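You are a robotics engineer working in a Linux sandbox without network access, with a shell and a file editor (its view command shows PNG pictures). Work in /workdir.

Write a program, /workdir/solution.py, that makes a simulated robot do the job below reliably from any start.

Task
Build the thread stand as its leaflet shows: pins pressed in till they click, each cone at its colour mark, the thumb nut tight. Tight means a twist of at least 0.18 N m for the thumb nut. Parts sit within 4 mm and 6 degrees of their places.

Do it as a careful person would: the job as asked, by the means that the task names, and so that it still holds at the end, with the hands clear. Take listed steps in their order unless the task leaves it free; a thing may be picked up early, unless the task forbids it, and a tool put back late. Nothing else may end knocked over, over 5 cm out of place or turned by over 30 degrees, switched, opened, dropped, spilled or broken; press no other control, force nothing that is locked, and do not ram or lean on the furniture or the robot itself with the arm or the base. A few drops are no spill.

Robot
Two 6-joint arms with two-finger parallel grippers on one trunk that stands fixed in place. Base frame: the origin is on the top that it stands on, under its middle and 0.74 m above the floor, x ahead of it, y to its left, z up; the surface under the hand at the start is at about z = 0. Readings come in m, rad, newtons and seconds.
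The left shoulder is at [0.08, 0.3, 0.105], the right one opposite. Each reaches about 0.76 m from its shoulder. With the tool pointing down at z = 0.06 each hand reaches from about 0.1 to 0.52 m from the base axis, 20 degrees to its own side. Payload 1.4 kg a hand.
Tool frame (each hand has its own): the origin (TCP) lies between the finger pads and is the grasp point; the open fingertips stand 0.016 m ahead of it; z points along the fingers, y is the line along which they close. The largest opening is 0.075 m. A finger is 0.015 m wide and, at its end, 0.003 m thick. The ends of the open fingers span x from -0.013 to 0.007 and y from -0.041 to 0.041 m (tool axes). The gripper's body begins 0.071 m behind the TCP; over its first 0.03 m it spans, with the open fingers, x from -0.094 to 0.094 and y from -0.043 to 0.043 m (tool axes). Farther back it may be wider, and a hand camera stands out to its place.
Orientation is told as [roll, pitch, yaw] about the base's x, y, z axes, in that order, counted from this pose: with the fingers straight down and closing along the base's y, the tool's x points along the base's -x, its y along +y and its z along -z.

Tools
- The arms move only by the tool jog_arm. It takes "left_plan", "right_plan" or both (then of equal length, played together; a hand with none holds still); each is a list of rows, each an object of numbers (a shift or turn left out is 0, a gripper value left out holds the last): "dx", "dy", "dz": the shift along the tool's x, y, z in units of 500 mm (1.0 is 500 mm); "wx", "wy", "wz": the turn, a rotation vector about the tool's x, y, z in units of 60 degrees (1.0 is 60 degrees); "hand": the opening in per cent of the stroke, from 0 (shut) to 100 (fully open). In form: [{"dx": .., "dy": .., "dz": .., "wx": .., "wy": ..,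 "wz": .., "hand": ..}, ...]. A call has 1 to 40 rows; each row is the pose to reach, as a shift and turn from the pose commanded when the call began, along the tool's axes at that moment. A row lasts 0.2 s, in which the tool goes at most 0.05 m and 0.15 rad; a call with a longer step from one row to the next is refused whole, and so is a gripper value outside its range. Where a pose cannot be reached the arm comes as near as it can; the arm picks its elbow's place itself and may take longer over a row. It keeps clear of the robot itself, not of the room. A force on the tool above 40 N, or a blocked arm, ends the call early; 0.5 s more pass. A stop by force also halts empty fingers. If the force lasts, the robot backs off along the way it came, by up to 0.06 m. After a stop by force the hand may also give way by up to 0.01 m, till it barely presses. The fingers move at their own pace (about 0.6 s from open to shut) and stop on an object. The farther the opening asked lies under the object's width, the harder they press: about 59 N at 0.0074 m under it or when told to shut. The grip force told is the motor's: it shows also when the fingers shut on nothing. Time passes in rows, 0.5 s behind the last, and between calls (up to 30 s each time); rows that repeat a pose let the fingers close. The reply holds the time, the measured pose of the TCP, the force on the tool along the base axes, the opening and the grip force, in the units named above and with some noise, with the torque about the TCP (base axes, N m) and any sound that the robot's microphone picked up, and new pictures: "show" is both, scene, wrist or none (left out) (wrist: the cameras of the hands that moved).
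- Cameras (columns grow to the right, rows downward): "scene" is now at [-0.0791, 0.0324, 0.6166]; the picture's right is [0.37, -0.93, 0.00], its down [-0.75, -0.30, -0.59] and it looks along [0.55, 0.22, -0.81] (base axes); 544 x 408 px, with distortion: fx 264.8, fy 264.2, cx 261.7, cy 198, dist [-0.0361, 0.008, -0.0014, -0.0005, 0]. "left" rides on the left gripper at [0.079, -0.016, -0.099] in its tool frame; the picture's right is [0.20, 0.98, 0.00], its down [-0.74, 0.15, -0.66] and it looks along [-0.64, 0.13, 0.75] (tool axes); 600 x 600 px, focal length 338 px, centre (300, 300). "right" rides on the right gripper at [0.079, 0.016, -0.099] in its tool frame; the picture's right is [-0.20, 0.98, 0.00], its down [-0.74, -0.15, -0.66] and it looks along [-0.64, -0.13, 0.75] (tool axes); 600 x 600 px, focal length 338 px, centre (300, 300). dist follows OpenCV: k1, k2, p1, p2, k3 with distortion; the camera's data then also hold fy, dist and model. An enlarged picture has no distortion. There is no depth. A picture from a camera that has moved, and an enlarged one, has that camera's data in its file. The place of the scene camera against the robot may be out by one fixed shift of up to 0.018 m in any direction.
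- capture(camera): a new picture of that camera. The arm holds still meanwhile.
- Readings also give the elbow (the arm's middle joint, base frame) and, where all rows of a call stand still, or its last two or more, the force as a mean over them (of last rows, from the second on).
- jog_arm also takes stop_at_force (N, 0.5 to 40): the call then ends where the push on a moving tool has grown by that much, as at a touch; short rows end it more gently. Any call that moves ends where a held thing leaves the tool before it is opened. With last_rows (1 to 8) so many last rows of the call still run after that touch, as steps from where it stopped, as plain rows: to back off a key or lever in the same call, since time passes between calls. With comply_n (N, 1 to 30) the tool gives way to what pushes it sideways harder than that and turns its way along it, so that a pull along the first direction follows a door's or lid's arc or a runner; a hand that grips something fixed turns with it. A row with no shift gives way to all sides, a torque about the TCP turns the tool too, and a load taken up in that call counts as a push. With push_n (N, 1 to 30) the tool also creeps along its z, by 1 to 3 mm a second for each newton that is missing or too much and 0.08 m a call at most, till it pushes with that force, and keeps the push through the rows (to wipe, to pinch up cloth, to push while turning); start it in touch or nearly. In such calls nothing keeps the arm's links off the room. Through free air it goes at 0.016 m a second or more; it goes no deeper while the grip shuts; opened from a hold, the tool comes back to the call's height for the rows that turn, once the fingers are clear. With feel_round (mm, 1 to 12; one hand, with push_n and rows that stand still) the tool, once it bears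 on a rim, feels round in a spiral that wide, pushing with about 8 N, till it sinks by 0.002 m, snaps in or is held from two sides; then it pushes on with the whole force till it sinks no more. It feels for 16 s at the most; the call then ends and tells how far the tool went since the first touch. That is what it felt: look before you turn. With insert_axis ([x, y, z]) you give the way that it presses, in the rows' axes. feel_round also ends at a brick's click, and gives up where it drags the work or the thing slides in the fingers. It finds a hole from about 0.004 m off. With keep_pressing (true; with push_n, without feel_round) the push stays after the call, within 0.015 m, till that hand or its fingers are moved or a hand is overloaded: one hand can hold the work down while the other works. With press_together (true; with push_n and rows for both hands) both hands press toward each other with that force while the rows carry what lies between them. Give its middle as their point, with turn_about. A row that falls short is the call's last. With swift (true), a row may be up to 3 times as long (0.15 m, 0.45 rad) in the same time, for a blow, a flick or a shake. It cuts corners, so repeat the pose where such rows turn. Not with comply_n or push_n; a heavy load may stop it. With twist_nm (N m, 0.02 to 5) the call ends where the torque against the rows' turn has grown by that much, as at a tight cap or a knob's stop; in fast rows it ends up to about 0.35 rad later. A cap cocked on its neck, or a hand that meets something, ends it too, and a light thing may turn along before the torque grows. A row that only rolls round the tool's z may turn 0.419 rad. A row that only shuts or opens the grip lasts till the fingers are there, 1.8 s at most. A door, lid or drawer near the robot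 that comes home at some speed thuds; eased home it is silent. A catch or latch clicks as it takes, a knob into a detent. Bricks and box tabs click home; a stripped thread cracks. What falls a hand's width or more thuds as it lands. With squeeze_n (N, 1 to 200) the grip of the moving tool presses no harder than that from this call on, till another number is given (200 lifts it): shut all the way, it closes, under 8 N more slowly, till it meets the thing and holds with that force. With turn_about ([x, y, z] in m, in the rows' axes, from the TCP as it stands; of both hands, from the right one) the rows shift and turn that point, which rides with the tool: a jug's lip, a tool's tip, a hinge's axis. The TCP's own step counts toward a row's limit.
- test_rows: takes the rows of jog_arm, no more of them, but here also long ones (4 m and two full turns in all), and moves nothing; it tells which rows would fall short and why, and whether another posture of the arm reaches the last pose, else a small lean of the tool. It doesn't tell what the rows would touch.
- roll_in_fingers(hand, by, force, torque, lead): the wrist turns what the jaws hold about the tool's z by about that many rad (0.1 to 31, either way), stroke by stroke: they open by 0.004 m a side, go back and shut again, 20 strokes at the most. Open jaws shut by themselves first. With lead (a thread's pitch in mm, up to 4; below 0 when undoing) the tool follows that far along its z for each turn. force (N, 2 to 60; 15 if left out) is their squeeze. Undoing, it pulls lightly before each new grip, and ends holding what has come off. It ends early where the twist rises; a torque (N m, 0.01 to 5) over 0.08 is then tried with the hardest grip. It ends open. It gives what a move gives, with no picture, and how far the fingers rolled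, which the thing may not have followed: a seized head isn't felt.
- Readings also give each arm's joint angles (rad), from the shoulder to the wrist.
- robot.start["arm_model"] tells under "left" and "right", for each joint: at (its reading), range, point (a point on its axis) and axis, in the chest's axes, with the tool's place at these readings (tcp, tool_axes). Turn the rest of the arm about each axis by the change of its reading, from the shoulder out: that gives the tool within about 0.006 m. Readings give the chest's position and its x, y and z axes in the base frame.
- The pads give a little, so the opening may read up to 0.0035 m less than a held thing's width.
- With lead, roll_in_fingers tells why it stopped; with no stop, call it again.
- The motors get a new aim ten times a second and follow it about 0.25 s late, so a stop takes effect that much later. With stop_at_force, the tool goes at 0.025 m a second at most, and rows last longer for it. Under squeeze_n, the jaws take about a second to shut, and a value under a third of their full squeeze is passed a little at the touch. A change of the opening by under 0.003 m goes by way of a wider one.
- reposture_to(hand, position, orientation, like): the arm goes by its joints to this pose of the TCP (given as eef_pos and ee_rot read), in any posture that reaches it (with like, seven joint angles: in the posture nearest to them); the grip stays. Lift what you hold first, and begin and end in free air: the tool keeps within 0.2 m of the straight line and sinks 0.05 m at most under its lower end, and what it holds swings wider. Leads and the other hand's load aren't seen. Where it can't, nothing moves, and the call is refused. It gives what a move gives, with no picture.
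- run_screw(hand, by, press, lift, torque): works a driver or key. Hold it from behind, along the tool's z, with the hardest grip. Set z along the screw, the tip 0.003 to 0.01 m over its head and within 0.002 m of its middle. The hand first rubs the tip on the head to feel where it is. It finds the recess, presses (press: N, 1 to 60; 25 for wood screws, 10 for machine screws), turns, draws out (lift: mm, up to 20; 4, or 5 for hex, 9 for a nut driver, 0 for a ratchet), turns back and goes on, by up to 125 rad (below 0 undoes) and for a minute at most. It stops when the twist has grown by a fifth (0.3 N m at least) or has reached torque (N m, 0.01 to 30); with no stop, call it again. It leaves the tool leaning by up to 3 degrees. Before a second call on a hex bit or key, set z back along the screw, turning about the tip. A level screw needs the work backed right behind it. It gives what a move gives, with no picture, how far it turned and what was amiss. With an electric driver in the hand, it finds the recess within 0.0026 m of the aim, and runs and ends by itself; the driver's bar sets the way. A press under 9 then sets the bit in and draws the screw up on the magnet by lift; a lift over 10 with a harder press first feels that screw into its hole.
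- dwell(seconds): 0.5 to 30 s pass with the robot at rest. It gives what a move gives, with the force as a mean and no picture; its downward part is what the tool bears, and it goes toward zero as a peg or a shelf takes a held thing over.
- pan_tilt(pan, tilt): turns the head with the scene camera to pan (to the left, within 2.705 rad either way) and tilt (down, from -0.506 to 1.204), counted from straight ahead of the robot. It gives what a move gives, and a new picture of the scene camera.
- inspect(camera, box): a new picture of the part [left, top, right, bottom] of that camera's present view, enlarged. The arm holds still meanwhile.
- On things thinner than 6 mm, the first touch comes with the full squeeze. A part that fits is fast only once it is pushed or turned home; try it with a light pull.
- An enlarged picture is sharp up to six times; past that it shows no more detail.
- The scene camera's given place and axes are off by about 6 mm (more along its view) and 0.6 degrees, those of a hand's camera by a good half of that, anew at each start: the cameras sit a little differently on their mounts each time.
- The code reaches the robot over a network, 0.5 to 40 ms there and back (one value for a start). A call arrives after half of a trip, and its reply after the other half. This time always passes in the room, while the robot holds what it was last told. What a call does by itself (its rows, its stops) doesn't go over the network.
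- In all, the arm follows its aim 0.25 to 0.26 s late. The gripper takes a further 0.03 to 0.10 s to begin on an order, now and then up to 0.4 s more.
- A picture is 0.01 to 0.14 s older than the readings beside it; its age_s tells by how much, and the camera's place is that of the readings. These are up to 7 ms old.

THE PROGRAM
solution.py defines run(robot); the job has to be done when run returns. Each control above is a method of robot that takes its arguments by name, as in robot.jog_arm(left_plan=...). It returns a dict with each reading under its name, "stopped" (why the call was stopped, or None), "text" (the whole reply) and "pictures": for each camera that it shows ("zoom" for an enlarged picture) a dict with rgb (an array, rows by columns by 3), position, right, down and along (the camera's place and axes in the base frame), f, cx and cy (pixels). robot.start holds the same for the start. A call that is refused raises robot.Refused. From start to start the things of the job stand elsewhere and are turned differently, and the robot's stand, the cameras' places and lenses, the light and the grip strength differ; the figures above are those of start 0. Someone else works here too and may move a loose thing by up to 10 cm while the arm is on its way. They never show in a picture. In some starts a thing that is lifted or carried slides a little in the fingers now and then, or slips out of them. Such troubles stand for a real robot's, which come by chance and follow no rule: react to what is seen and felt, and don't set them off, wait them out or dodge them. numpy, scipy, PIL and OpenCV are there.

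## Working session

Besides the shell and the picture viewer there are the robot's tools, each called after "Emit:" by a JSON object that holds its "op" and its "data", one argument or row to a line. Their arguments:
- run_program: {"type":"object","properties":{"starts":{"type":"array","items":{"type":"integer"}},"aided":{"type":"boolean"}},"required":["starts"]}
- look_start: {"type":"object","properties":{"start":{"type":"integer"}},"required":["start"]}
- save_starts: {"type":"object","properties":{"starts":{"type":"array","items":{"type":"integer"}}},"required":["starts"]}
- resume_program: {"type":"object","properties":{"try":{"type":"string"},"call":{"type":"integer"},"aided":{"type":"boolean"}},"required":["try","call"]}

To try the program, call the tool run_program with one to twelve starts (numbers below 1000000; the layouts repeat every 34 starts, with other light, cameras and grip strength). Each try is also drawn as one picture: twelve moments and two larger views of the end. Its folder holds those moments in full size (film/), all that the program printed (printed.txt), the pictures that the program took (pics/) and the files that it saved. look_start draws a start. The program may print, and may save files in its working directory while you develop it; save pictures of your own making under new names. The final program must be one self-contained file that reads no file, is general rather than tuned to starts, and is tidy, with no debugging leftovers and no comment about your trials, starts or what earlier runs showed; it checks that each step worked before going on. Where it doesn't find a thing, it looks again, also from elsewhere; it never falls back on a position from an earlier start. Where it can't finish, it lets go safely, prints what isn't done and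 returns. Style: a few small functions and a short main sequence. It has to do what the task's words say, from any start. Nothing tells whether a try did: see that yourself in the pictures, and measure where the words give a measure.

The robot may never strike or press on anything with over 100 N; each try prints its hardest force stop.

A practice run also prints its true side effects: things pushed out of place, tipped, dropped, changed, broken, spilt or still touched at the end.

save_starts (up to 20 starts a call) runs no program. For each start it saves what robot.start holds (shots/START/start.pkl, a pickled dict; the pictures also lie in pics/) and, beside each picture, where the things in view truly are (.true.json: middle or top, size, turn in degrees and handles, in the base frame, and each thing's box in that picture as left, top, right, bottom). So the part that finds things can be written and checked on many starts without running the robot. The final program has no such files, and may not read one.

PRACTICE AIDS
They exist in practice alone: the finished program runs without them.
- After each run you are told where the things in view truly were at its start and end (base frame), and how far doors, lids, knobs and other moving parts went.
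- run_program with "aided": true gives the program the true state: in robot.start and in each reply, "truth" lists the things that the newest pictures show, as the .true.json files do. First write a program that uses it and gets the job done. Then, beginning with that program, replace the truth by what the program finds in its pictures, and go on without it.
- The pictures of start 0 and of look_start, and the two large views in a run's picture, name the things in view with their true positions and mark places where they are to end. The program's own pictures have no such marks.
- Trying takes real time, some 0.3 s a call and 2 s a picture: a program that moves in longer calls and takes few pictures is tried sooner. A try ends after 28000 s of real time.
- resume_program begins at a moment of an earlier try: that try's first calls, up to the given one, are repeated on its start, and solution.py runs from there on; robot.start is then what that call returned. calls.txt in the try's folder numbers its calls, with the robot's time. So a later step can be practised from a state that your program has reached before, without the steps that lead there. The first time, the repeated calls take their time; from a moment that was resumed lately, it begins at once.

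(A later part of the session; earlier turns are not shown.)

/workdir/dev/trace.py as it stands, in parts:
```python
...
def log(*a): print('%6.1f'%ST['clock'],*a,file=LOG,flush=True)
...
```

```bash
cd /workdir; grep -v "see#" runs/015_start5/log.txt | grep -v "travel" | cut -c1-190 | head -150
```

```text
   0.0 get_ready
  21.5 find
  21.5   FOUND base [367.9 256.9  10. ] tilt 0 TRUE [360. 255.  18.] tilt 0 yaw -90.0 est-true [ 7.9  1.9 -0.5]
  21.5   FOUND pin [409.5 -20.1  52.5] tilt 0 TRUE [405. -20.  52.] tilt 0 yaw 90.0 est-true [ 4.5 -0.1  0. ]
  21.5   FOUND pin [409.5 -70.2  52.5] tilt 0 TRUE [405. -70.  52.] tilt 0 yaw 90.0 est-true [ 4.5 -0.2  0. ]
  21.5   FOUND pin [ 409.5 -120.1   52.5] tilt 1 TRUE [ 405. -120.   52.] tilt 0 yaw 90.0 est-true [ 4.5 -0.1  0. ]
  21.5   FOUND pin [ 409.6 -170.1   52.5] tilt 1 TRUE [ 405. -170.   52.] tilt 0 yaw 90.0 est-true [ 4.6 -0.1  0. ]
  21.5   FOUND mast [ 484.6 -155.1  117. ] tilt 0 TRUE [ 480. -155.  117.] tilt 0 yaw -90.0 est-true [ 4.6 -0.1 -0.5]
  21.5   FOUND bar [373.5  32.1  28. ] tilt 0 TRUE [370.  32.  28.] tilt 0 yaw 0.0 est-true [3.5 0.1 0. ]
  30.6   FOUND yellow cone [453.8 521.5  65.7] tilt 0 TRUE [451. 522.  67.] tilt 0 yaw -18.0 est-true [ 2.8 -0.5  0.7]
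  30.6   FOUND green cone [353.2 646.6  65.8] tilt 0 TRUE [351. 648.  67.] tilt 0 yaw -104.0 est-true [ 2.2 -1.4  0.8]
  30.6   FOUND red cone [464.6 680.1  65.6] tilt 0 TRUE [463. 682.  67.] tilt 0 yaw 63.0 est-true [ 1.6 -1.9  0.6]
  30.6   FOUND blue cone [473.5 427.2  54.6] tilt 0 TRUE [473. 429.  55.] tilt 0 yaw -21.0 est-true [ 0.5 -1.8  1.6]
  48.2   FOUND holder [224.7 154.5  18.8] tilt 1 TRUE [222. 154.  20.] tilt 0 yaw 113.0 est-true [2.7 0.5 1.3]
  50.3   FOUND holder [ 198.6 -193.4   19.2] tilt 0 TRUE [ 196. -195.   20.] tilt 0 yaw 7.0 est-true [2.6 1.6 1.7]
  52.5   FOUND holder [451.5 -14.1  34.4] tilt 0 TRUE [449. -15.  36.] tilt 0 yaw -43.0 est-true [2.5 0.9 0.9]
  52.5   FOUND holder [488.2 117.5  18.2] tilt 0 TRUE [486. 117.  20.] tilt 0 yaw -82.0 est-true [2.2 0.5 0.7]
  60.2   FOUND dish [359.8 462.5  19.7] tilt 1 TRUE [357. 463.  19.] tilt 0 yaw -2.0 est-true [ 2.8 -0.5  0.7]
  60.2   FOUND dish [179.  386.1   8.2] tilt 1 TRUE [176. 387.   7.] tilt 0 yaw -132.0 est-true [ 3.  -0.9  1.2]
  60.2   FOUND dish [261.  683.8  18.9] tilt 0 TRUE [258. 685.  19.] tilt 0 yaw -104.0 est-true [ 3.  -1.2 -0.1]
  63.1   FOUND dish [518.9 156.   23.4] tilt 46 TRUE [357. 463.  19.] tilt 0 yaw -2.0 est-true [ 161.9 -307.     4.4]
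  65.9   FOUND nut [293.6 565.4  20.1] tilt 4 
  79.1 do_step mast
  79.1 advance
  79.1 take left mast
  84.1 reach_for left mast
  93.2   approach miss [ 0.1 -1.2 -9.7] lead [  6.8  33.3 -18.  -21.6 -17.5  12.5]
  94.8   slide [-18.4   0.4   3.7] miss [ 0.3  3.1 13.8] lead [ -5.5 -33.4   0.5  42.9  22.2 -15.1] F [  7.4 -12.5   2.8] w 40.0
  98.6   approach miss [ 0.7 -1.9  6. ] lead [  6.5  28.  -20.6 -36.8 -19.9  17.5]
 101.0   slide [19.2 -0.7 -5.4] miss [1.  0.9 0.7] lead [  9.3  29.6 -29.1 -25.8 -21.5  10.4] F [-9.7 13.2 -4.7] w 40.0
 101.0 grasp left mast
 102.1   shut w 15.6 57.9
 105.0   slide [ 0.  0. 35.] miss [ 2.5 -2.6 12.3] lead [  1.6  27.7 -45.9  25.9   2.9   1.8] F [-9.  17.4 -7.9] w 15.6
 105.0 fit mast
 105.0 hover
 110.7   offset [-1.3 -5.4 62.2] rot [-0.5  0.1  0.7] TRUE [362. 255. 181.] tilt 0 yaw -90.0 est-true [ 3.4  1.1 -1.3]
 110.7 enter
 110.7 aim
 115.1   approach miss [ 2.9 -1.5 -7.4] lead [  6.1 -13.8  16.3 -55.   20.9  10.1]
 115.1   offset [-1.7 -0.9 43.9] rot [0.6 0.1 0. ] TRUE [364. 255. 163.] tilt 1 yaw -90.0 est-true [ 3.6  1.7 -1.6]
 120.3   approach miss [-0.1 -0.6 -0.2] lead [  4.2 -13.5  16.  -51.7  20.8  10.2]
 120.3   offset [-0.5  0.6 21.6] rot [ 0.1 -0.1  0.2] TRUE [367. 254. 140.] tilt 1 yaw -90.0 est-true [ 3.3  1.8 -0.9]
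 120.3 lower
 122.8   slide [ -0.4  -0.7 -22.6] miss [-3.9  2.2 -1.4] lead [ -0.2   5.1  29.7 -44.2  -2.1   7. ] F [-1.4  1.6  7.7] w 15.6
 122.8 let_go
 126.8   SEATED mast [ 1.   1.4 -0.7] TRUE [368. 255. 120.] tilt 0 yaw -90.0 est-true [ 1.8 -0.2 -3.2]
 126.8 do_step bar
 126.8 advance
 126.8 by_hand bar left
 126.8 take left bar
 126.8 reach_for left bar
 136.8   approach miss [-3.6  5.8  1.2] lead [  7.1  26.1  12.2 -20.1 -13.4  13. ]
 139.3   slide [  1.1   6.7 -18.9] miss [ 0.7 -0.1  0.5] lead [  8.1  22.9  15.  -24.8  21.3  12.3] F [ 0.1 -0.7  3.5] w 42.4
 139.3 grasp left bar
 140.2   shut w 16.8 57.6
 142.3   slide [ 0.  0. 35.] miss [ 5.6 -4.6  8.5] lead [  2.  -29.7 -30.4  27.    2.2  -1.6] F [-1.1  0.9 -5.3] w 16.8
 147.2 reach_for right bar
 158.0   approach miss [-1.4 -0.7  3.6] lead [  8.6  11.4  16.4 -21.3 -17.1  15.8]
 160.3   slide [ 2.8 14.6 -8.8] miss [0.3 0.1 0.8] lead [  5.5  11.4  16.5 -24.8 -10.5  12.4] F [ 1.3 -2.7  4.3] w 32.4
 160.3 grasp right bar
 161.2   shut w 7.0 58.0
 165.0 advance
 165.0 take right bar
 169.4 fit bar
 169.4 hover
 173.1   offset [ 0.3  6.5 44.2] rot [ 1.4 -2.  -1.8] TRUE [371. 253. 263.] tilt 2 yaw -89.0 est-true [ 5.3  2.5 -3.8]
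 173.1 enter
 173.1 aim
 177.3   approach miss [ 1.6  1.1 -1.7] lead [  6.3  21.1  15.1 -35.5  19.2  15.9]
 177.3   offset [ 2.  -3.9 29.1] rot [ 0.1 -0.3  0.2] TRUE [363. 252. 246.] tilt 1 yaw -87.0 est-true [ 3.2  1.7 -2.3]
 181.8   approach miss [-0.   0.  -2.6] lead [  6.5  22.1  20.3 -39.4  20.1  14.5]
 181.8   offset [ 0.5 -0.8 30. ] rot [0.1 0.1 0. ] TRUE [367. 254. 246.] tilt 1 yaw -88.0 est-true [ 2.3  1.5 -1.7]
 187.3   approach miss [-0.2  0.6 -0.3] lead [  5.8  21.1  17.  -30.3 -11.6  15.9]
 187.3   offset [ 0.1 -0.2 12. ] rot [ 0.3  0.4 -0. ] TRUE [367. 254. 227.] tilt 1 yaw -88.0 est-true [ 2.8  1.8 -0.7]
 187.3 lower
 189.1   slide [  0.    0.  -12.8] miss [-0.1  0.6 -7.9] lead [  0.6  26.2  19.  -15.4   0.6  13. ] F [1.1 0.3 5.2] w 7.0
 191.8   push [-0. -0. -3.] miss [-0.9  0.3  0.6] lead [  2.   18.4  14.5  95.   -0.8 -23.1] F [1.4 1.5 3. ] tau*10 [ -3.4 -16.8 -17.8  -8.9  -0.3   2.8]
 191.8   height 6.4
 194.7   push [-0. -0. -6.] miss [-0.7  0.3  1.3] lead [  1.4  42.   33.  170.    0.1 -40.2] F [-0.9 -0.7  5.3] tau*10 [  2.4 -34.8 -26.2 -15.3   0.1   4.3]
 194.7   height 4.2
 194.7 let_go
 198.5   SEATED bar [-0.   0.  -0.7] TRUE [368. 255. 216.] tilt 0 yaw -88.0 est-true [ 2.4  0.8 -2.7]
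 198.5 do_step nut
 198.5 advance
 198.5 take left nut
 205.6 reach_for left nut
 216.2   approach miss [0.7 0.4 2.7] lead [ -9.4  15.7  17.3 -28.8  26.4 -12.8]
 218.9   slide [  9.6   8.4 -14. ] miss [-0.1 -0.5  0.6] lead [ -4.4  13.9  17.  -25.1  15.5  10.6] F [-0.7  1.3  5.1] w 52.0
 218.9 grasp left nut
 219.9   shut w 26.2 57.7
 222.2   slide [ 0.  0. 35.] miss [3.7 5.2 8. ] lead [ -0.9 -21.1 -30.5  28.2   5.6   0.9] F [ 0.2  0.2 -6.5] w 26.2
 222.2 fit nut
 222.2 hover
 226.7   offset [-5.7  3.6 35.9] rot [1.6 4.2 0.2] 
 226.7 screw_on
 226.7 aim
 231.6   approach miss [-1.  -0.5  1.8] lead [  5.5 -20.8  17.  -27.9  24.    9.7]
 231.6   offset [ 1.3  1.3 16.9] rot [ 0.8  0.8 -0.4] 
 236.3   approach miss [-0.1 -0.1  1.6] lead [  6.1 -22.1  15.1 -28.5  23.5  10.9]
 239.0   push [-0. -0. -3.] miss [ 1.6  0.3 -0.3] lead [  2.6  15.1  10.8  25.2 -19.5   0.5] F [-0.5  0.1  3.7] tau*10 [ -0.3 -10.1 -10.4  -1.2   2.1   1. ]
 239.0   height 5.7
 239.0   offset [ 0.5 -1.9  5.7] rot [ 0.   0.2 -0.2] 
 245.7 PRINT -79.73977728911574 False [ 1.9 -1.1  6.2]
 251.9   shut w 27.4 12.3
 260.0 PRINT -79.63544994695195 False [-0.8 -1.9  2.2]
 266.2   shut w 27.4 12.7
 274.3 PRINT -79.67329338483307 False [-0.3 -0.6 -0.1]
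 280.6   shut w 26.8 9.0
 288.8 PRINT -80.42981105975821 False [ 4.3 -1.2 -0.6]
 294.9   shut w 27.6 12.3
 303.0 PRINT -79.97525142378781 False [ 2.8  0.3 -0.3]
 309.4   shut w 27.6 15.3
 317.9 PRINT -79.66451174066518 False [ 2.8 -0.3 -0.6]
 324.1   shut w 27.0 9.6
 331.2 PRINT -80.45377338853088 False [ 3.3 -1.  -0.1]
 337.7   shut w 27.2 12.0
 344.7 PRINT -79.85663605685745 False [ 2.3 -0.2 -0.2]
 351.0   shut w 27.6 9.3
 358.3 PRINT -79.93946885337957 False [ 2.4 -1.4 -0.4]
 364.7   shut w 27.0 8.6
 372.8 PRINT -80.09375423623288 False [ 2.5 -0.5 -0.3]
 379.2   shut w 27.2 13.7
 387.3 PRINT -79.94403491700187 False [ 2.8 -1.2 -0.4]
 393.4   shut w 27.6 13.5
 400.8 PRINT -79.98167760555728 False [ 2.7 -0.6 -0.4]
 407.3   shut w 27.2 14.2
 414.4 PRINT -79.98147980749577 False [ 2.6 -0.9 -0.4]
 420.5   shut w 27.2 11.6
 428.6 PRINT -79.94154107238072 False [ 2.4 -0.  -0.2]
 435.0   shut w 27.2 14.0
 441.7 PRINT -79.94216061668476 False [ 2.3 -0.3 -0.3]
 448.1   shut w 27.4 8.8
 455.2 PRINT -79.94299091067103 False [ 3.  -1.4 -0.4]
 461.5   shut w 27.0 13.3
 468.5 PRINT -80.05141602495281 False [ 3.  -1.1 -0.3]
 474.6   shut w 27.2 11.6
 481.7 PRINT -79.79436985146108 False [ 2.5 -0.1 -0.4]
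 487.9   shut w 27.4 12.8
 495.0 PRINT -80.2245011758936 False [ 2.9 -1.2 -0.3]
 501.2   shut w 27.2 9.6
 508.3 PRINT -79.81207620148223 False [ 1.1 -0.3 -0.4]
 514.5   shut w 27.0 10.3
 522.8 PRINT -80.0651141662077 False [ 2.8 -0.8 -0.3]
 528.9   shut w 27.2 13.1
 536.1 PRINT -80.24831857443348 False [ 3.  -1.4 -0.5]
 542.4   shut w 27.2 13.2
 550.5 PRINT -80.28959485392176 False [ 2.7 -1.1 -0.3]
 556.9   shut w 27.0 15.2
 564.0 PRINT -80.03216327213043 False [ 2.5 -1.3 -0.4]
 570.2   shut w 27.2 12.4
```

View /workdir/runs/015_start5/film.png

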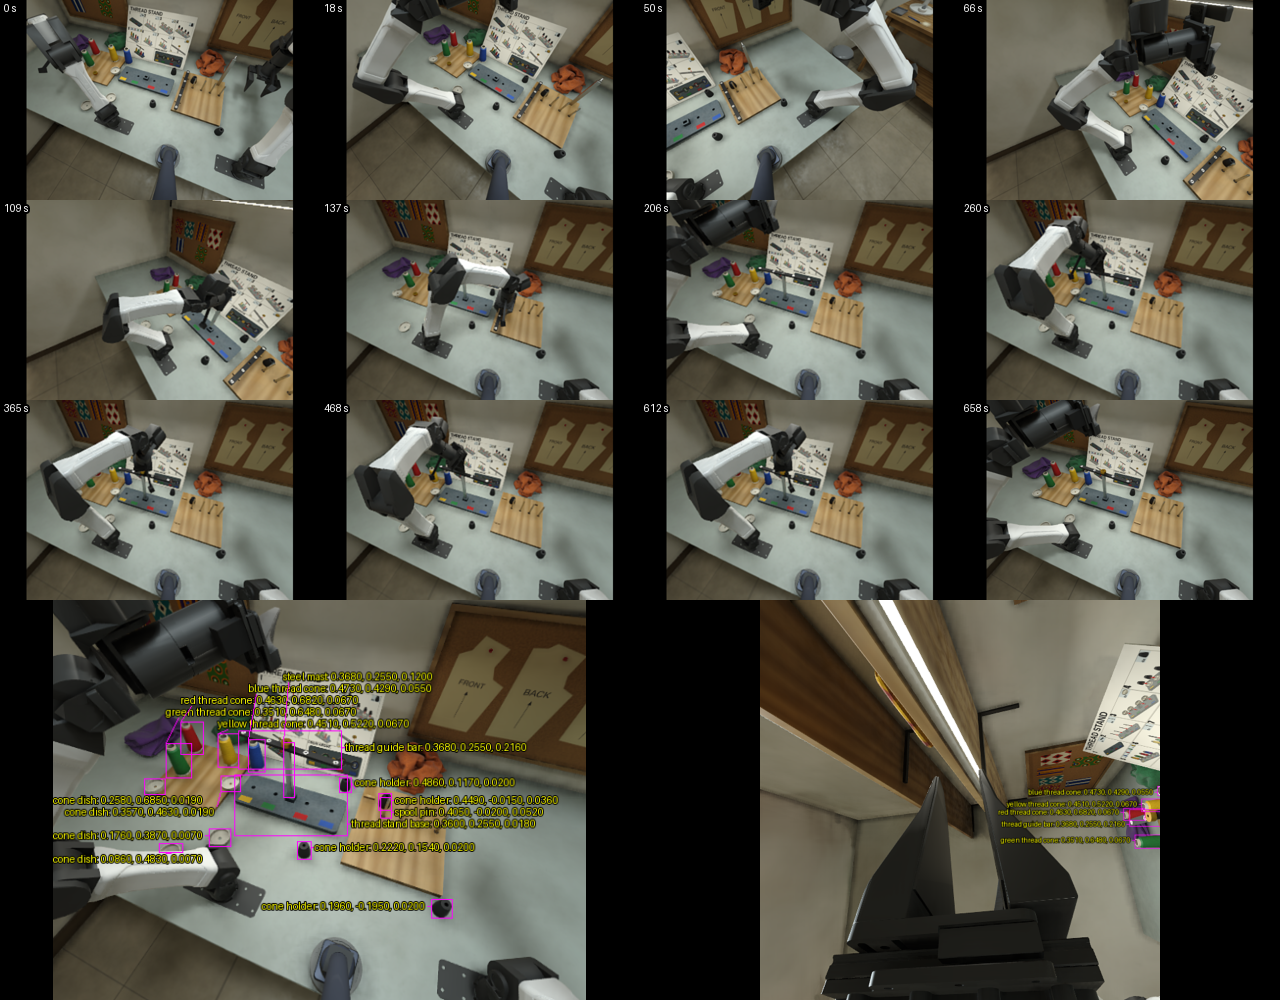

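```bash
cd /workdir && grep -v "travel" runs/015_start5/log.txt | cut -c1-250 | tail -22; echo; grep -v "see#" runs/015_start19/log.txt | grep -v "travel\|advance\|hover\|enter\|aim\|grasp\|reach_for\|slide\|let_go\|approach\| fit \|FOUND pin\|cone" | sed 's/lead.*F/F/; s/tau.*//; s/  */ /g' | cut -c1-170 | head -120
```

```text
 578.8 PRINT -80.05460302603308 False [ 3.3 -0.8 -0.5]
 585.0   shut w 27.6 8.7
 592.5 PRINT -79.93764908286136 False [ 2.9 -1.5 -0.3]
 598.7   shut w 27.2 10.7
 606.2 PRINT -79.52401658935992 False [ 2.7 -0.9 -0.3]
 612.1   shut w 27.2 12.8
 620.5 PRINT -79.7684748562019 False [ 3.2 -2.1 -0.7]
 626.8   shut w 27.2 12.9
 634.8 PRINT -79.37305197644679 False [ 2.7 -1.6 -0.3]
 640.9   shut w 27.4 13.0
 648.4   ! stopped stopped in row 21 (left hand): the torque grew by the amount asked; the commanded pose is now the measured one
 648.4   ! stopped in row 21 (left hand) the torque grew by the amount asked; the commanded pose is now the measured one
 649.1 PRINT -75.01515624918467 True [ 2.7  1.1 -0.1]
 649.1 let_go
 653.1   see#61 left base share 0.00 of 0 d [ 3.4 -0.8  0.1 -0.  -0.2 -0.5]
 653.1   see#61 left mast share 0.80 of 15 d [ 4.2 -0.4  0.8  0.3 -0.1 -0.5]
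 653.1   see#61 left nut share 0.49 of 88 d [ 0.  0.  0.  0. -0.  0.]
 653.1   see#62 scene base share 0.00 of 2 d [ 0.  0.  0. -0. -0. -0.]
 653.1   see#62 scene mast share 0.91 of 43 d [ 0.  0. -0. -0.  0.  0.]
 653.1   see#62 scene nut share 0.62 of 88 d [ 0.  -0.2 -0.3  0.1 -0.1 -0. ]
 653.1   SEATED nut [ 0.2  0.1 -0.3] 
 657.6 PRINT Not fitted: pin, pin, pin, pin, dish, dish, dish, dish, holder, holder, holder, holder, yellow cone, green cone, red cone, blue cone.

 0.0 get_ready
 21.0 find
 21.0 FOUND base [354.9 52.9 10. ] tilt 0 TRUE [360. 55. 18.] tilt 0 yaw -90.0 est-true [-5.1 -2.1 -0.5]
 21.0 FOUND mast [ 473. -359.9 117. ] tilt 0 TRUE [ 480. -355. 117.] tilt 0 yaw -90.0 est-true [-7. -4.9 -0.5]
 21.0 FOUND bar [ 362. -172.3 28. ] tilt 0 TRUE [ 370. -168. 28.] tilt 0 yaw 0.0 est-true [-8. -4.3 -0. ]
 46.2 FOUND holder [459.1 -16.5 18.3] tilt 0 TRUE [468. -13. 20.] tilt 0 yaw -147.0 est-true [-8.9 -3.5 0.8]
 46.2 FOUND holder [ 477.2 -263.8 34.3] tilt 0 TRUE [ 487. -261. 36.] tilt 0 yaw -153.0 est-true [-9.8 -2.8 0.8]
 46.2 FOUND holder [232.6 -64. 18.9] tilt 1 TRUE [242. -61. 20.] tilt 0 yaw -50.0 est-true [-9.4 -3. 1.4]
 49.0 FOUND holder [ 158.1 -204.7 18.8] tilt 0 TRUE [ 167. -202. 20.] tilt 0 yaw 102.0 est-true [-8.9 -2.7 1.3]
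 56.1 FOUND dish [360.2 270.3 19.8] tilt 1 TRUE [369. 274. 19.] tilt 0 yaw -17.0 est-true [-8.8 -3.7 0.8]
 57.9 FOUND dish [201.3 120.6 8. ] tilt 1 TRUE [210. 124. 7.] tilt 0 yaw -38.0 est-true [-8.7 -3.4 1. ]
 59.9 FOUND dish [361.1 535.5 6.9] tilt 1 TRUE [368. 539. 7.] tilt 0 yaw 5.0 est-true [-6.9 -3.5 -0.1]
 66.4 FOUND nut [365.9 451.1 18.6] tilt 0 
 70.6 find
 87.9 find
 102.2 find
 115.2 find
 128.6 find
 142.8 find
 142.8 FOUND dish [ 164.4 -905. 29.8] tilt 21 TRUE [368. 539. 7.] tilt 0 yaw 5.0 est-true [ -203.6 -1444. 22.8]
 163.7 do_step pin
 163.7 take right pin
 177.1 shut w 6.5 51.0
 186.6 offset [ 0.9 2.6 47.2] rot [0. 0.8 0. ] TRUE [ 405. -220. 52.] tilt 0 yaw 90.0 est-true [-36.4 403.5 50.2]
 191.1 offset [ 1.7 1.1 11.4] rot [ 0. 0.8 -0.1] TRUE [ 405. -220. 52.] tilt 0 yaw 90.0 est-true [-38.1 402.9 14.4]
 196.4 offset [-1. 0.1 3.9] rot [ 0. -0.1 -0.2] TRUE [ 405. -220. 52.] tilt 0 yaw 90.0 est-true [-39.4 404.9 6.9]
 196.4 lower
 200.6 push [-0. -0. -3.] miss [-1.2 0.9 -0.1] F [-1.2 -0.8 3.3] 
 200.6 height 3.5
 203.6 push [-0. -0. -8.] miss [-0.3 1.3 1.6] F [-1.9 -4.2 5.8] 
 203.6 height 0.8
 206.7 ! heard snap
 206.7 push [ -0. -0. -12.] miss [0.8 1.9 4.8] F [ 0. -0.2 12.3] 
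 206.7 height -5.0
 210.7 SEATED pin [ 0.7 -0.3 0.2] TRUE [ 405. -220. 52.] tilt 0 yaw 90.0 est-true [-39.6 403.4 3.2]
 210.7 take right pin
 232.1 shut w 6.7 51.1
 238.5 offset [-1.3 1.2 42.8] rot [-0.4 -0.7 -0.2] TRUE [370. 108. 98.] tilt 1 yaw 150.0 est-true [-3.5 -1.2 -0.2]
 243.2 offset [ 0.3 -3.2 13.6] rot [ 0.8 0.9 -0. ] TRUE [367. 107. 71.] tilt 0 yaw 150.0 est-true [-3.4 -1.2 -2.4]
 247.9 offset [ 0.1 -0.4 10.4] rot [-0.6 -0.4 -0.1] TRUE [368. 107. 70.] tilt 0 yaw 150.0 est-true [-3.1 -1.3 -4.6]
 256.3 push [-0. -0. -3.] miss [0.6 1.1 2.3] F [-2. -2.6 0.5] 
 256.3 height 1.5
 256.3 offset [ 0.8 -1.7 8.5] rot [0.3 1.8 0.3] TRUE [368. 107. 63.] tilt 1 yaw 150.0 est-true [-2.8 -0.9 0.5]
 263.3 offset [ 0.9 0.8 15.9] rot [-0.2 -1.3 0.1] TRUE [369. 105. 71.] tilt 1 yaw 150.0 est-true [-2.9 -1. -0.1]
 272.0 push [-0. -0. -3.] miss [0.2 1.1 1.8] F [0. 0.4 2.3] 
 272.0 height 5.4
 272.0 offset [-0.4 -0.9 7.1] rot [ 0.2 -0.1 0.2] TRUE [368. 107. 63.] tilt 0 yaw 150.0 est-true [-3. -1. -0.8]
 278.6 offset [ 1.8 1.7 19.4] rot [-0.1 0.2 0.1] TRUE [371. 105. 74.] tilt 0 yaw 150.0 est-true [-3.5 -0.9 0.5]
 284.0 offset [-0.5 -0.9 5. ] rot [0.3 0. 0.1] TRUE [369. 107. 61.] tilt 1 yaw 150.0 est-true [-3.8 -0.8 -1. ]
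 284.0 lower
 288.6 push [-0. -0. -3.] miss [ 0.1 0.8 -0.2] F [2.6 2. 3.9] 
 288.6 height 4.8
 291.5 push [-0. -0. -8.] miss [0.9 0.8 0.7] F [-3.2 -4.1 6. ] 
 291.5 height 3.0
 294.7 ! heard snap
 294.7 push [ -0. -0. -12.] miss [1.1 1.1 4.9] F [ 1.4 1.8 11.9] 
 294.7 height -2.9
 298.5 SEATED pin [ 1.1 -0.2 1. ] TRUE [368. 107. 55.] tilt 0 yaw 150.0 est-true [-1.8 -1.9 1. ]
 298.5 take right pin
 311.5 shut w 6.7 51.0
 319.4 offset [ 1.9 -2.3 40.5] rot [ 0.3 1.3 -0.1] TRUE [368. 107. 55.] tilt 0 yaw 150.0 est-true [ -3. -106.8 40.5]
 323.7 offset [ 1. 0.6 19.4] rot [-0.2 0. 0.2] TRUE [368. 107. 55.] tilt 0 yaw 150.0 est-true [ -1.4 -106. 19.4]
 331.8 push [-0. -0. -3.] miss [-0.5 1.3 -0.3] F [-2.6 -2. 2.7] 
 331.8 height 5.7
 331.8 offset [ 0.1 -0. 5.7] rot [0.1 0. 0. ] TRUE [368. 107. 55.] tilt 0 yaw 150.0 est-true [ -1.9 -105.4 5.8]
 338.6 offset [ 1.2 0.6 19. ] rot [-0.3 -0.1 -0.1] TRUE [368. 107. 55.] tilt 0 yaw 150.0 est-true [ -1.5 -106.2 19. ]
 346.7 push [-0. -0. -3.] miss [ 0.6 1.4 -0.9] F [-1.7 -2.2 2.7] 
 346.7 height 6.2
 346.7 offset [-0.1 -0.5 6.5] rot [ 0.1 -0.2 0.2] TRUE [368. 107. 55.] tilt 0 yaw 150.0 est-true [ -2.6 -105.3 6.5]
 353.5 offset [ 1.1 1.2 18.1] rot [ 0. 0.1 -0.1] TRUE [368. 107. 55.] tilt 0 yaw 150.0 est-true [ -0.6 -106.2 18.2]
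 361.6 push [-0. -0. -3.] miss [ 1.6 1.4 -0.6] F [-0.9 -1.4 2.8] 
 361.6 height 6.1
 361.6 offset [ 0.1 -0.7 6.3] rot [0.3 0. 0.1] TRUE [368. 107. 55.] tilt 0 yaw 150.0 est-true [ -2.4 -105.5 6.3]
 368.0 offset [ 0. -4.8 15.6] rot [ 1.5 3.5 -0.2] TRUE [368. 107. 55.] tilt 0 yaw 150.0 est-true [ -3.5 -104.7 15.5]
 372.8 offset [-1.6 3. 20.2] rot [-1.3 -3.1 0. ] TRUE [368. 107. 55.] tilt 0 yaw 150.0 est-true [ -1.7 -103.8 20.2]
 377.6 offset [-0.9 -0.1 18.2] rot [0. 0.3 0. ] TRUE [368. 107. 55.] tilt 0 yaw 150.0 est-true [ -1.7 -104.1 18.3]
 386.0 push [-0. -0. -3.] miss [ 0.5 2.2 -1. ] F [-0.3 0.7 4.4] 
 386.0 height 5.9
 386.0 offset [ 0.1 -0.9 5.6] rot [-0.1 -0.1 0. ] TRUE [368. 107. 55.] tilt 0 yaw 150.0 est-true [ -2.8 -105.2 5.7]
 392.3 offset [ 1.6 -0.4 17.4] rot [-0.2 0.1 -0.3] TRUE [368. 107. 55.] tilt 0 yaw 150.0 est-true [ -2.3 -106.4 17.5]
 400.5 push [-0. -0. -3.] miss [-0.5 0.7 -0.6] F [0. 0. 4.7] 
 400.5 height 5.5
 400.5 offset [-0.5 -0.4 5.6] rot [ 0.1 -0.3 -0. ] TRUE [368. 107. 55.] tilt 0 yaw 150.0 est-true [ -2.4 -104.7 5.6]
 407.1 offset [ 2.7 0.5 17.2] rot [-0.2 -0. -0. ] TRUE [368. 107. 55.] tilt 0 yaw 150.0 est-true [ -1.4 -107.5 17.2]
 415.2 push [-0. -0. -3.] miss [-0.2 1.4 -1.2] F [-0.7 -0.7 3.7] 
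 415.2 height 11.4
 415.2 offset [ 1.6 0.3 11.6] rot [-0.1 -0.4 0. ] TRUE [368. 107. 55.] tilt 0 yaw 150.0 est-true [ -1.8 -106.6 11.6]
 421.6 offset [ 1.4 3.1 17.9] rot [-0.2 0.3 -0.2] TRUE [368. 107. 55.] tilt 0 yaw 150.0 est-true [ 1.4 -106.1 17.9]
 429.6 push [-0. -0. -3.] miss [ 2.1 1.1 -1. ] F [-0.3 -0.9 3. ] 
 429.6 height 6.0
 429.6 offset [-0.3 -0.4 6. ] rot [0.3 0.1 0.2] TRUE [368. 107. 55.] tilt 0 yaw 150.0 est-true [ -2. -104.8 6. ]
 436.3 offset [-0.4 1.4 18.5] rot [-0.1 0.2 -0.1] TRUE [368. 107. 55.] tilt 0 yaw 150.0 est-true [ -0.3 -104.3 18.6]
 444.4 push [-0. -0. -3.] miss [ 0.8 2.4 -1.2] F [1.7 1.5 5.9] 
 444.4 height 5.7
 444.4 offset [-0.3 -0.1 5.7] rot [-0.1 0.2 0.1] TRUE [368. 107. 55.] tilt 0 yaw 150.0 est-true [ -1.7 -104.5 5.7]
 451.0 offset [-1.8 -1. 18.5] rot [-0. 0. 0.] TRUE [368. 107. 55.] tilt 0 yaw 150.0 est-true [ -2.7 -103.1 18.6]
 459.2 push [-0. -0. -3.] miss [-0.2 2.2 -0.8] F [1.3 1. 4.5] 
 459.2 height 5.8
 459.2 offset [-0.1 -0.7 5.9] rot [-0.4 -0.2 -0.1] TRUE [368. 107. 55.] tilt 0 yaw 150.0 est-true [ -2.7 -104.6 5.9]
 465.6 offset [ 0.6 -2.1 18. ] rot [-0.2 0.2 0. ] TRUE [368. 107. 55.] tilt 0 yaw 150.0 est-true [ -3.8 -105.3 18. ]
 473.8 push [-0. -0. -3.] miss [ 0.5 1. -1.9] F [-1. -1.8 3.3] 
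 473.8 height 11.9
 473.8 offset [ 0.2 -2.9 12.4] rot [-0. -0.1 -0. ] TRUE [368. 107. 55.] tilt 0 yaw 150.0 est-true [ -4.7 -105.1 12.4]
 480.2 offset [ 3.6 -1.7 16.7] rot [ 0.1 0.3 -0.1] TRUE [368. 107. 55.] tilt 0 yaw 150.0 est-true [ -3.2 -108.4 16.7]
 488.3 push [-0. -0. -3.] miss [-0.2 1.4 -1.6] F [-0.4 -1.5 2.3] 
 488.3 height 11.7
 488.3 offset [ 2.6 -1. 12. ] rot [ 0. -0.2 0. ] TRUE [368. 107. 55.] tilt 0 yaw 150.0 est-true [ -2.8 -107.6 12. ]
 494.7 offset [ 3.3 1.5 17.8] rot [-0.1 0.2 -0.1] TRUE [368. 107. 55.] tilt 0 yaw 150.0 est-true [ -0. -107.9 17.8]
 502.9 push [-0. -0. -3.] miss [ 0.1 1.5 -1.6] F [-1.9 -2.8 2.5] 
 502.9 height 11.7
 502.9 offset [ 2.2 1.2 12. ] rot [ 0. -0.3 0.2] TRUE [368. 107. 55.] tilt 0 yaw 150.0 est-true [ -0.7 -107.2 12.1]
 505.4 PRINT Trouble with the pin: the pin doesn't go on.
 505.4 get_clear
 505.4 take right pin
 506.3 offset [ 1.9 -3.4 37.8] rot [0.1 1.2 0. ] TRUE [368. 107. 55.] tilt 0 yaw 150.0 est-true [ -4. -106.3 37.9]
 510.6 offset [-2. 3. 19.3] rot [-0.1 -1.4 -0.1] TRUE [368. 107. 55.] tilt 0 yaw 150.0 est-true [ 0.4 -103.3 19.3]
 515.3 offset [ 0.8 -0. 18.1] rot [-0.2 0.1 -0. ] TRUE [368. 107. 55.] tilt 0 yaw 150.0 est-true [ -1.7 -105.4 18.2]
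 523.4 push [-0. -0. -3.] miss [ 0.5 1.1 -0.8] F [-1.9 -2.4 1.3] 
 523.4 height 5.6
 523.4 offset [-0.2 -0.7 5.8] rot [ 0.1 -0.1 0.2] TRUE [368. 107. 55.] tilt 0 yaw 150.0 est-true [ -2.4 -104.8 5.8]
```

```bash
cd /workdir && cat > lg.sh <<'E'
#!/bin/bash
# lg.sh RUN T0 T1 [grep -v pattern]
awk -v a=$2 -v b=$3 '$1>=a && $1<=b' runs/$1/log.txt | grep -v "${4:-@@@}" | grep -v " travel\| advance\|share 0.00 of [0-9] " | sed 's/lead \[[^]]*\]//; s/tau.*//; s/  */ /g; s/\[ /[/g; s/ \]/]/g' | cut -c1-150
E
chmod +x lg.sh; grep -n "do_step" runs/015_start19/log.txt; ./lg.sh 015_start19 690 800 "see#.*\(base\|board\|rack\)" | head -75
```

```text
157: 163.7 do_step pin
733: 713.2 do_step dish
 690.8 approach miss [-0.1 -0.2 0.2] 
 690.8 see#143 right pin share 0.84 of 81 d [-0. 0. 0. -0. -0.1 -0.]
 690.8 see#144 scene pin share 0.78 of 60 d [0.3 -0.1 0.1 -0. 0.1 0.]
 690.8 offset [1.2 2.6 17.7] rot [-0. 0.4 -0.3] TRUE [368. 107. 55.] tilt 0 yaw 150.0 est-true [1.9 -183.6 17.8]
 696.1 approach miss [2.4 -0. -4.9] 
 698.8 push [-0. -0. -3.] miss [1.8 1.2 0.3] F [0.2 1. 4.6] 
 698.8 height 5.5
 698.8 see#145 right pin share 0.87 of 53 d [0. -0. -0. 0. 0. 0.]
 698.8 offset [0.2 -0.8 5.5] rot [0.2 0.5 0.3] TRUE [368. 107. 55.] tilt 0 yaw 150.0 est-true [-1.3 -182.7 5.6]
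 698.8 lower
 700.6 slide [0.2 0.1 -6.5] miss [0.4 -0.8 -4.8] F [1. -0.5 10.5] w 6.5
 703.3 push [-0. -0. -3.] miss [0.6 0.4 -0.9] F [0.2 -0.8 2.6] 
 703.3 height 3.8
 706.2 push [-0. -0. -8.] miss [1.5 0.4 0.2] F [-0.1 -0.4 8.4] 
 706.2 height 2.6
 709.3 ! heard snap
 709.3 push [-0. -0. -12.] miss [3.2 1. 4.5] F [-2. -1.3 7.6] 
 709.3 height -2.9
 709.3 let_go
 713.2 see#146 right pin share 0.91 of 75 d [-0.5 -0.2 0.6 0.2 0.3 -0.]
 713.2 SEATED pin [0.3 -0.6 0.6] TRUE [368. 107. 55.] tilt 0 yaw 150.0 est-true [-1.3 -183. 0.7]
 713.2 do_step dish
 713.2 take right dish
 713.2 reach_for right dish
 718.8 see#147 right dish share 0.84 of 172 d [1.2 -0.4 -2.5 -0.3 0.6 -0.1]
 722.7 approach miss [-0.9 -1. -2.6] 
 722.7 see#148 right dish share 0.88 of 160 d [1.1 -1. -0.7 -0.1 0.1 0.3]
 725.6 slide [4.9 6. -21.1] miss [-0.4 -0.3 -0.3] F [-3.3 -6.6 1.2] w 74.8
 725.6 grasp right dish
 727.1 shut w 56.4 23.1
 729.5 slide [0. 0. 35.] miss [-1. 1.2 -0.1] F [-0.9 1.3 -5.4] w 56.4
 729.5 see#149 right dish share 0.81 of 144 d [1. -0. 0.7 0.3 -0.1 -0.]
 729.5 fit dish
 729.5 hover
 733.8 see#150 right pin share 0.87 of 75 d [0.2 -0. -0.1 0. -0.2 -0.]
 733.8 see#150 right dish share 0.59 of 144 d [0.3 -0. 0. 0. 0.3 0.1]
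 733.8 see#151 scene pin share 0.89 of 70 d [0.6 -0.1 -0.2 0. 0.3 -0.1]
 733.8 see#151 scene dish share 0.49 of 61 d [0. 0. 0. 0. -0. -0.]
 733.8 offset [0.2 1.2 114.7] rot [0.2 -0. 0.7] TRUE [370. -74. 140.] tilt 1 yaw -83.0 est-true [-2.5 -0.8 -0.4]
 733.8 enter
 733.8 aim
 738.2 approach miss [-0.4 -0.3 0.9] 
 738.2 see#152 right pin share 0.87 of 69 d [-0. -0. -0.1 0.1 -0. -0.1]
 738.2 see#152 right dish share 0.60 of 144 d [0.1 -0. 0. 0. 0.1 0.]
 738.2 see#153 scene pin share 0.89 of 57 d [-0. -0.2 0.1 -0. -0. -0.]
 738.2 see#153 scene dish share 0.55 of 53 d [0. -0.3 0.1 0. 0. -0.]
 738.2 offset [0.5 -3.5 92.2] rot [-0.4 0.5 -0.3] TRUE [372. -78. 117.] tilt 1 yaw -84.0 est-true [-2.2 -0.4 0.1]
 742.9 approach miss [-0.5 0.4 0.9] 
 742.9 see#154 right pin share 0.90 of 69 d [0. 0.1 0. 0. -0. 0.]
 742.9 see#154 right dish share 0.56 of 143 d [0. 0. 0. 0. 0.1 0.]
 742.9 see#155 scene pin share 0.91 of 55 d [-0. -0. 0. -0. -0. 0.]
 742.9 see#155 scene dish share 0.57 of 51 d [-0.2 -0. -0. -0. -0. -0.]
 742.9 offset [0.1 -0.7 91.2] rot [-0.2 -0.1 -0.] TRUE [370. -76. 116.] tilt 0 yaw -84.0 est-true [-2. -0.3 0.1]
 748.3 approach miss [0.3 -0.1 0.8] 
 748.3 see#156 right pin share 0.86 of 57 d [-0. 0.1 -0.1 0. 0. 0.]
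 748.3 see#156 right dish share 0.72 of 144 d [0. 0. 0. 0. 0.1 0.]
 748.3 offset [-0.3 0.1 75.4] rot [-0.1 0.2 0.] TRUE [369. -75. 100.] tilt 1 yaw -84.0 est-true [-1.8 -0.8 0.2]
 748.3 lower
 752.6 slide [-0.4 0.1 -76.4] miss [-0.1 -0.2 -2.] F [-0.9 -1. 5.6] w 56.4
 752.6 let_go
 756.4 see#157 right pin share 0.85 of 39 d [-0. -0.5 -0.3 0.2 0. -0.4]
 756.4 see#157 right dish share 0.93 of 160 d [-1.4 0.4 1.4 -0.6 -0.9 0.]
 756.4 SEATED dish [-1. 0.6 1.3] TRUE [369. -75. 26.] tilt 0 yaw -84.0 est-true [-3.4 -0.6 0.1]
 756.4 take left dish
 761.4 reach_for left dish
 766.5 see#158 left dish share 0.89 of 172 d [4. 1.5 -0.9 -0.5 0. -0.]
 770.5 approach miss [1.2 -0.5 2.] 
 770.5 see#159 left dish share 0.70 of 172 d [0.1 -0.9 -0.5 0.1 0. -0.1]
 772.9 slide [7.4 -3. -17.4] miss [0.9 0.1 0.6] F [0.2 1.1 4.4] w 75.1
 772.9 grasp left dish
 774.7 shut w 57.0 24.1
 776.8 slide [0. 0. 35.] miss [0.8 -0.2 2.1] F [-0.7 -0.4 -5.] w 57.0
 776.8 see#160 left dish share 0.61 of 159 d [0.1 0.1 0.3 0.3 -0.4 0.]
 776.8 fit dish
 777.9 hover
```

```bash
cd /workdir && cat src/35_vision.py; grep -B1 "FOUND dish" runs/015_start*/log.txt | grep see | cut -c1-110; ls runs/015_start19 runs/015_start19/pics | head -30 | tr '\n' ' '; ls runs/015_start19/pics | wc -l; sed -n '1,60p' runs/015_start19/calls.txt | cut -c1-70 | awk '{printf "%s | ", $0}' | sed 's/  */ /g' | cut -c1-1500
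```

```text
# ---------------------------------------------------------------- measuring in pictures

Fit = namedtuple("Fit", "error information share pose")


def told_pose(picture):
    left, _, right = np.linalg.svd(np.transpose([picture["right"], picture["down"], picture["along"]]))
    return pose(picture["position"], left @ right)


def sample(image, pixels):
    """Values of an image between its pixels."""
    flat = (pixels.reshape(-1, 2) - 0.5).astype("f4")
    grid = np.pad(flat, ((0, 1024 - len(flat) % 1024), (0, 0))).reshape(-1, 1024, 2)
    values = cv2.remap(image, grid, None, cv2.INTER_LINEAR, borderMode=cv2.BORDER_REPLICATE)
    return values.reshape((-1,) + image.shape[2:])[:len(flat)].reshape(pixels.shape[:-1] + image.shape[2:])


class View:
    """A picture without distortion, with the state of the robot when it was taken."""

    def __init__(self, name, picture, joints, widths, mount=None):
        self.name, self.rgb, self.told, self.mount = name, picture["rgb"], told_pose(picture), mount
        self.f, self.centre = picture["f"], np.array([picture["cx"], picture["cy"]])
        self.size = np.array(self.rgb.shape[1::-1])
        self.joints, self.widths, self.blurred = dict(joints), dict(widths), {}
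        if name in SIDE:
            self.joints[name] = inverse(name, self.told @ inv(mount))

    @cached_property
    def hsv(self):
        """Hue, saturation and brightness, with the pale table as white."""
        smooth = cv2.GaussianBlur(self.rgb.astype("f4"), (0, 0), 1) + 1
        some = smooth[::6, ::6].reshape(-1, 3)
        pale = some[(some.min(1) > 0.7 * some.max(1)) & (some[:, 1] > 0.55 * np.percentile(some[:, 1], 95))]
        return cv2.cvtColor(smooth / np.median(pale if len(pale) > 100 else some[:, 1:2], axis=0), cv2.COLOR_RGB2HSV)

    def pixels(self, points):
        """Pixels of points given in the camera's frame."""
        return points[..., :2] / np.maximum(points[..., 2:], 1e-3) * self.f + self.centre

    def shows(self, pixels, border=3):
        return ((pixels > border) & (pixels < self.size - border)).all(-1)

    def at(self, image, pixels):
        columns, rows = np.clip(pixels, 0, self.size - 1).astype(int).T
        return image[rows, columns]

    def colours(self, pixels):
        return self.at(self.hsv, pixels)

    def tones(self, blur=0.7):
        """Log red, green and blue and the saturation, after a blur."""
        blur = 0.7 * 1.4 ** round(np.log(blur / 0.7) / np.log(1.4))
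        if blur not in self.blurred:
            logs = np.log(cv2.GaussianBlur(self.rgb.astype("f4"), (0, 0), blur) + 15)
            self.blurred[blur] = np.dstack([logs, np.ptp(logs, axis=2)])
        return self.blurred[blur]


def traced(view, T, rows):
    """Pixels of edge points and their unit normals, which point to the edges' inside."""
    pixels, along, inward = (view.pixels(carry(T, rows[:, :3] + 1e-4 * d)) for d in (0, rows[:, 3:6], rows[:, 6:9]))
    normals = unit(along - pixels)[..., ::-1] * [1, -1]
    return pixels, normals * np.where(((inward - pixels) * normals).sum(-1, keepdims=True) < 0, -1, 1)


def contrast(view, pixels, normals, shades, reach):
    """How much (0 to 1) the places pixels[i, :] look like edge i, and the tones inside and outside."""
    across = (reach * normals[:, None]).astype("f4")
    inside, outside = (sample(view.tones(0.7 * reach), pixels + side * across) for side in (1, -1))
    step, unsigned = inside - outside, ~shades.any(1)
    strength = np.maximum((step @ shades[:, :, None].astype("f4"))[..., 0], 0)
    strength[unsigned] = 0.45 * norm(step[unsigned, :, :3], axis=-1)
    return strength / (strength + 0.06), inside, outside


def pixel_rates(view, T, points):
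    """Change of the points' pixels with the six-vector of the pose error."""
    moved = view.pixels(carry(T @ nudge(np.eye(6) * 1e-6), points))
    return np.moveaxis(moved - view.pixels(carry(T, points)), 0, -1) / 1e-6


def edge_scores(view, rows, normals, poses, reach):
    """How well the edges lie on the picture's, for each of many poses."""
    pixels = view.pixels(carry(poses, rows[:, :3])).swapaxes(0, 1).astype("f4")
    looks = contrast(view, pixels, normals, rows[:, 9:], reach)[0]
    return np.where(view.shows(pixels), looks, 0.2).mean(0)


def rough_fit(view, rows, T, covariance):
    """Tries many likely pose errors, from coarse to fine, and gives the one whose edges match best."""
    rows = rows[np.unique(np.linspace(0, len(rows) - 1, 100).astype(int))]
    normals = traced(view, T, rows)[1]
    root = np.linalg.cholesky(covariance)
    rates = np.einsum("ni,nij->nj", normals, pixel_rates(view, T, rows[:, :3]))
    _, sigmas, axes = np.linalg.svd(rates @ root / np.sqrt(len(rows)), full_matrices=False)
    step = 1.5
    while np.maximum(5 * sigmas / step, 1).prod() > 1200:
        step *= 1.15
    random = np.random.default_rng(0)
    tries = 1.25 * random.normal(size=(int(100 + 2.5 * np.maximum(5 * sigmas / step, 1).prod()), 6))
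    while True:
        scores = edge_scores(view, rows, normals, T @ nudge(tries @ axes @ root.T), max(1.2, 0.9 * step))
        best = tries[np.argsort(0.004 * (tries ** 2).sum(1) - scores)[:25]]
        if step < 1.2:
            return root @ axes.T @ best[0]
        children = np.repeat(best, 16, axis=0) + random.normal(size=(400, 6)) * np.minimum(0.45 * step / sigmas, 0.4)
        tries, step = np.vstack([best, children]), 0.65 * step


def nearest_edges(view, pixels, normals, shades, reach, grain):
    """For each edge point, how far along its normal the picture's edge lies and how clear it is."""
    steps = np.linspace(-reach, reach, 2 * int(min(reach * 2, 24)) + 1)
    looks, inside, outside = contrast(view, pixels[:, None] + steps[:, None] * normals[:, None], normals, shades, grain)
    steep = norm(np.exp(inside[..., :3]) - np.exp(outside[..., :3]), axis=-1)
    peaks = (steep[:, 1:-1] >= steep[:, :-2]) & (steep[:, 1:-1] > steep[:, 2:])
    merit = looks[:, 1:-1] * peaks
    best, each = (merit * np.exp(-0.7 * (steps[1:-1] / reach) ** 2)).argmax(1), np.arange(len(pixels))
    before, at, after = (steep[each, best + k] for k in range(3))
    fraction = np.clip(0.5 * (after - before) / np.maximum(2 * at - before - after, 1e-6), -1, 1)
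    return steps[best + 1] + fraction * (steps[1] - steps[0]), merit[each, best]


def fit_edges(view, edges_at, T, covariance):
    """Fits a thing's edges, expected at T in the camera's frame, to a picture.

    Gives the pose error, its information matrix and the share of the edges that were found; None if too few show.
    """
    rows = edges_at(T)
    if len(rows) < 10:
        return None
    covariance = covariance + 1e-12 * np.eye(6)
    error = rough_fit(view, rows, T, covariance)
    per_mm = view.f * MM / np.median(carry(T, rows[:, :3])[:, 2])
    grain, swell = np.clip(0.2 * per_mm, 1, 1.6), 0.0
    prior = np.pad(inv(covariance), (0, 1))
    prior[6, 6] = 1 / (0.3 ** 2 + (0.08 * per_mm) ** 2)
    for count, reach in enumerate(grain * np.array([6, 5, 4, 3, 3, 3])):
        now = T @ nudge(error)
        rows = edges_at(now) if count in (0, 3) else rows
        if len(rows) < 10:
            return None
        pixels, normals = traced(view, now, rows)
        offsets, clear = nearest_edges(view, pixels, normals, rows[:, 9:], reach, grain)
        A = np.c_[np.einsum("ni,nij->nj", normals, pixel_rates(view, now, rows[:, :3])), np.ones(len(rows))]
        sigma = np.hypot(0.3, 0.06 * per_mm) * np.sqrt(1 + len(rows) / 25)
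        aim, state = offsets + A[:, :6] @ error, np.r_[error, swell]
        for _ in range(3):
            weights = np.clip(2.5 * clear - 0.4, 0, 1) / (1 + ((aim - A @ state) / (0.4 * reach)) ** 2) ** 2 / sigma ** 2
            information, pull = A.T * weights @ A, A.T * weights @ aim
            state = np.linalg.solve(information + prior, pull)
        error, swell = state[:6], state[6]
    share = np.mean((clear > 0.25) & (abs(aim - A @ state) < 1.1 * grain))
    tied = information[6, :6] / (information + prior)[6, 6]
    information, pull = information[:6, :6] - np.outer(tied, information[6, :6]), pull[:6] - tied * pull[6]
    return Fit(np.linalg.lstsq(information, pull, rcond=1e-9)[0], information, share, T @ nudge(error))


runs/015_start19/log.txt-  56.1   see#19 scene dish share 0.90 of 172 d [-0.5 -0.2  0.6 -0.   0.1  0.2]
runs/015_start19/log.txt-  57.9   see#20 scene dish share 0.87 of 172 d [-0.3 -0.1  0.6 -0.   0.1  0.1]
runs/015_start19/log.txt-  59.9   see#21 scene dish share 0.97 of 104 d [ 0.5  0.1 -0.6 -0.1 -0.  -0. ]
runs/015_start19/log.txt- 142.8   see#24 right dish share 0.67 of 48 d [ 1.5 -3.2 -0.   0.5 -0.1 -2.2]
runs/015_start5/log.txt-  60.2   see#19 scene dish share 0.94 of 172 d [-0.4 -0.4  0.5 -0.   0.  -0.1]
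runs/015_start5/log.txt-  60.2   see#20 scene dish share 0.95 of 135 d [-0.4 -0.5  0.9 -0.1 -0.   0. ]
runs/015_start5/log.txt-  60.2   see#21 scene dish share 0.97 of 172 d [-0.2 -0.3  0.3 -0.   0.   0. ]
runs/015_start5/log.txt-  63.1   see#22 scene dish share 0.85 of 43 d [15.  -2.6  0.2  0.  -0.  -1. ]
runs/015_start19: calls.txt film film.png fits.pkl log.txt ov pics printed.txt solution.py  runs/015_start19/pics: 000_left.json 000_left.png 000_right.json 000_right.png 000_scene.json 000_scene.png 007_scene.json 007_scene.png 008_zoom.json 008_zoom.png 009_zoom.json 009_zoom.png 010_scene.json 010_scene.png 011_zoom.json 011_zoom.png 012_zoom.json 012_zoom.png 478
1 0.9 s reposture_to | 2 7.2 s jog_arm | 3 8.1 s reposture_to | 4 14.7 s jog_arm | 5 16.4 s pan_tilt | 6 16.4 s inspect | 7 16.4 s inspect | 8 17.8 s pan_tilt | 9 17.9 s inspect | 10 17.9 s inspect | 11 19.5 s pan_tilt | 12 19.5 s inspect | 13 19.5 s inspect | 14 21.0 s pan_tilt | 15 21.0 s inspect | 16 21.1 s inspect | 17 21.1 s inspect | 18 21.1 s inspect | 19 29.9 s pan_tilt | 20 29.9 s inspect | 21 33.0 s inspect | 22 36.2 s inspect | 23 39.4 s inspect | 24 46.2 s pan_tilt | 25 46.2 s inspect | 26 46.7 s inspect | 27 47.1 s inspect | 28 49.0 s pan_tilt | 29 49.1 s inspect | 30 56.1 s pan_tilt | 31 56.2 s inspect | 32 57.9 s pan_tilt | 33 57.9 s inspect | 34 59.9 s pan_tilt | 35 59.9 s inspect | 36 60.4 s inspect | 37 62.7 s pan_tilt | 38 62.7 s inspect | 39 63.2 s inspect | 40 66.4 s pan_tilt | 41 66.4 s inspect | 42 70.6 s jog_arm | 43 70.6 s inspect | 44 70.6 s inspect | 45 70.6 s inspect | 46 70.7 s inspect | 47 70.7 s capture | 48 74.1 s inspect | 49 74.3 s inspect | 50 74.9 s inspect | 51 79.0 s jog_arm | 52 82.7 s jog_arm | 53 84.9 s pan_tilt | 54 85.0 s inspect | 55 86.3 s pan_tilt | 56 86.4 s inspect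 | 57 87.9 s pan_tilt | 58 87.9 s inspect | 59 87.9 s inspect | 60 88.0 s capture | 
```

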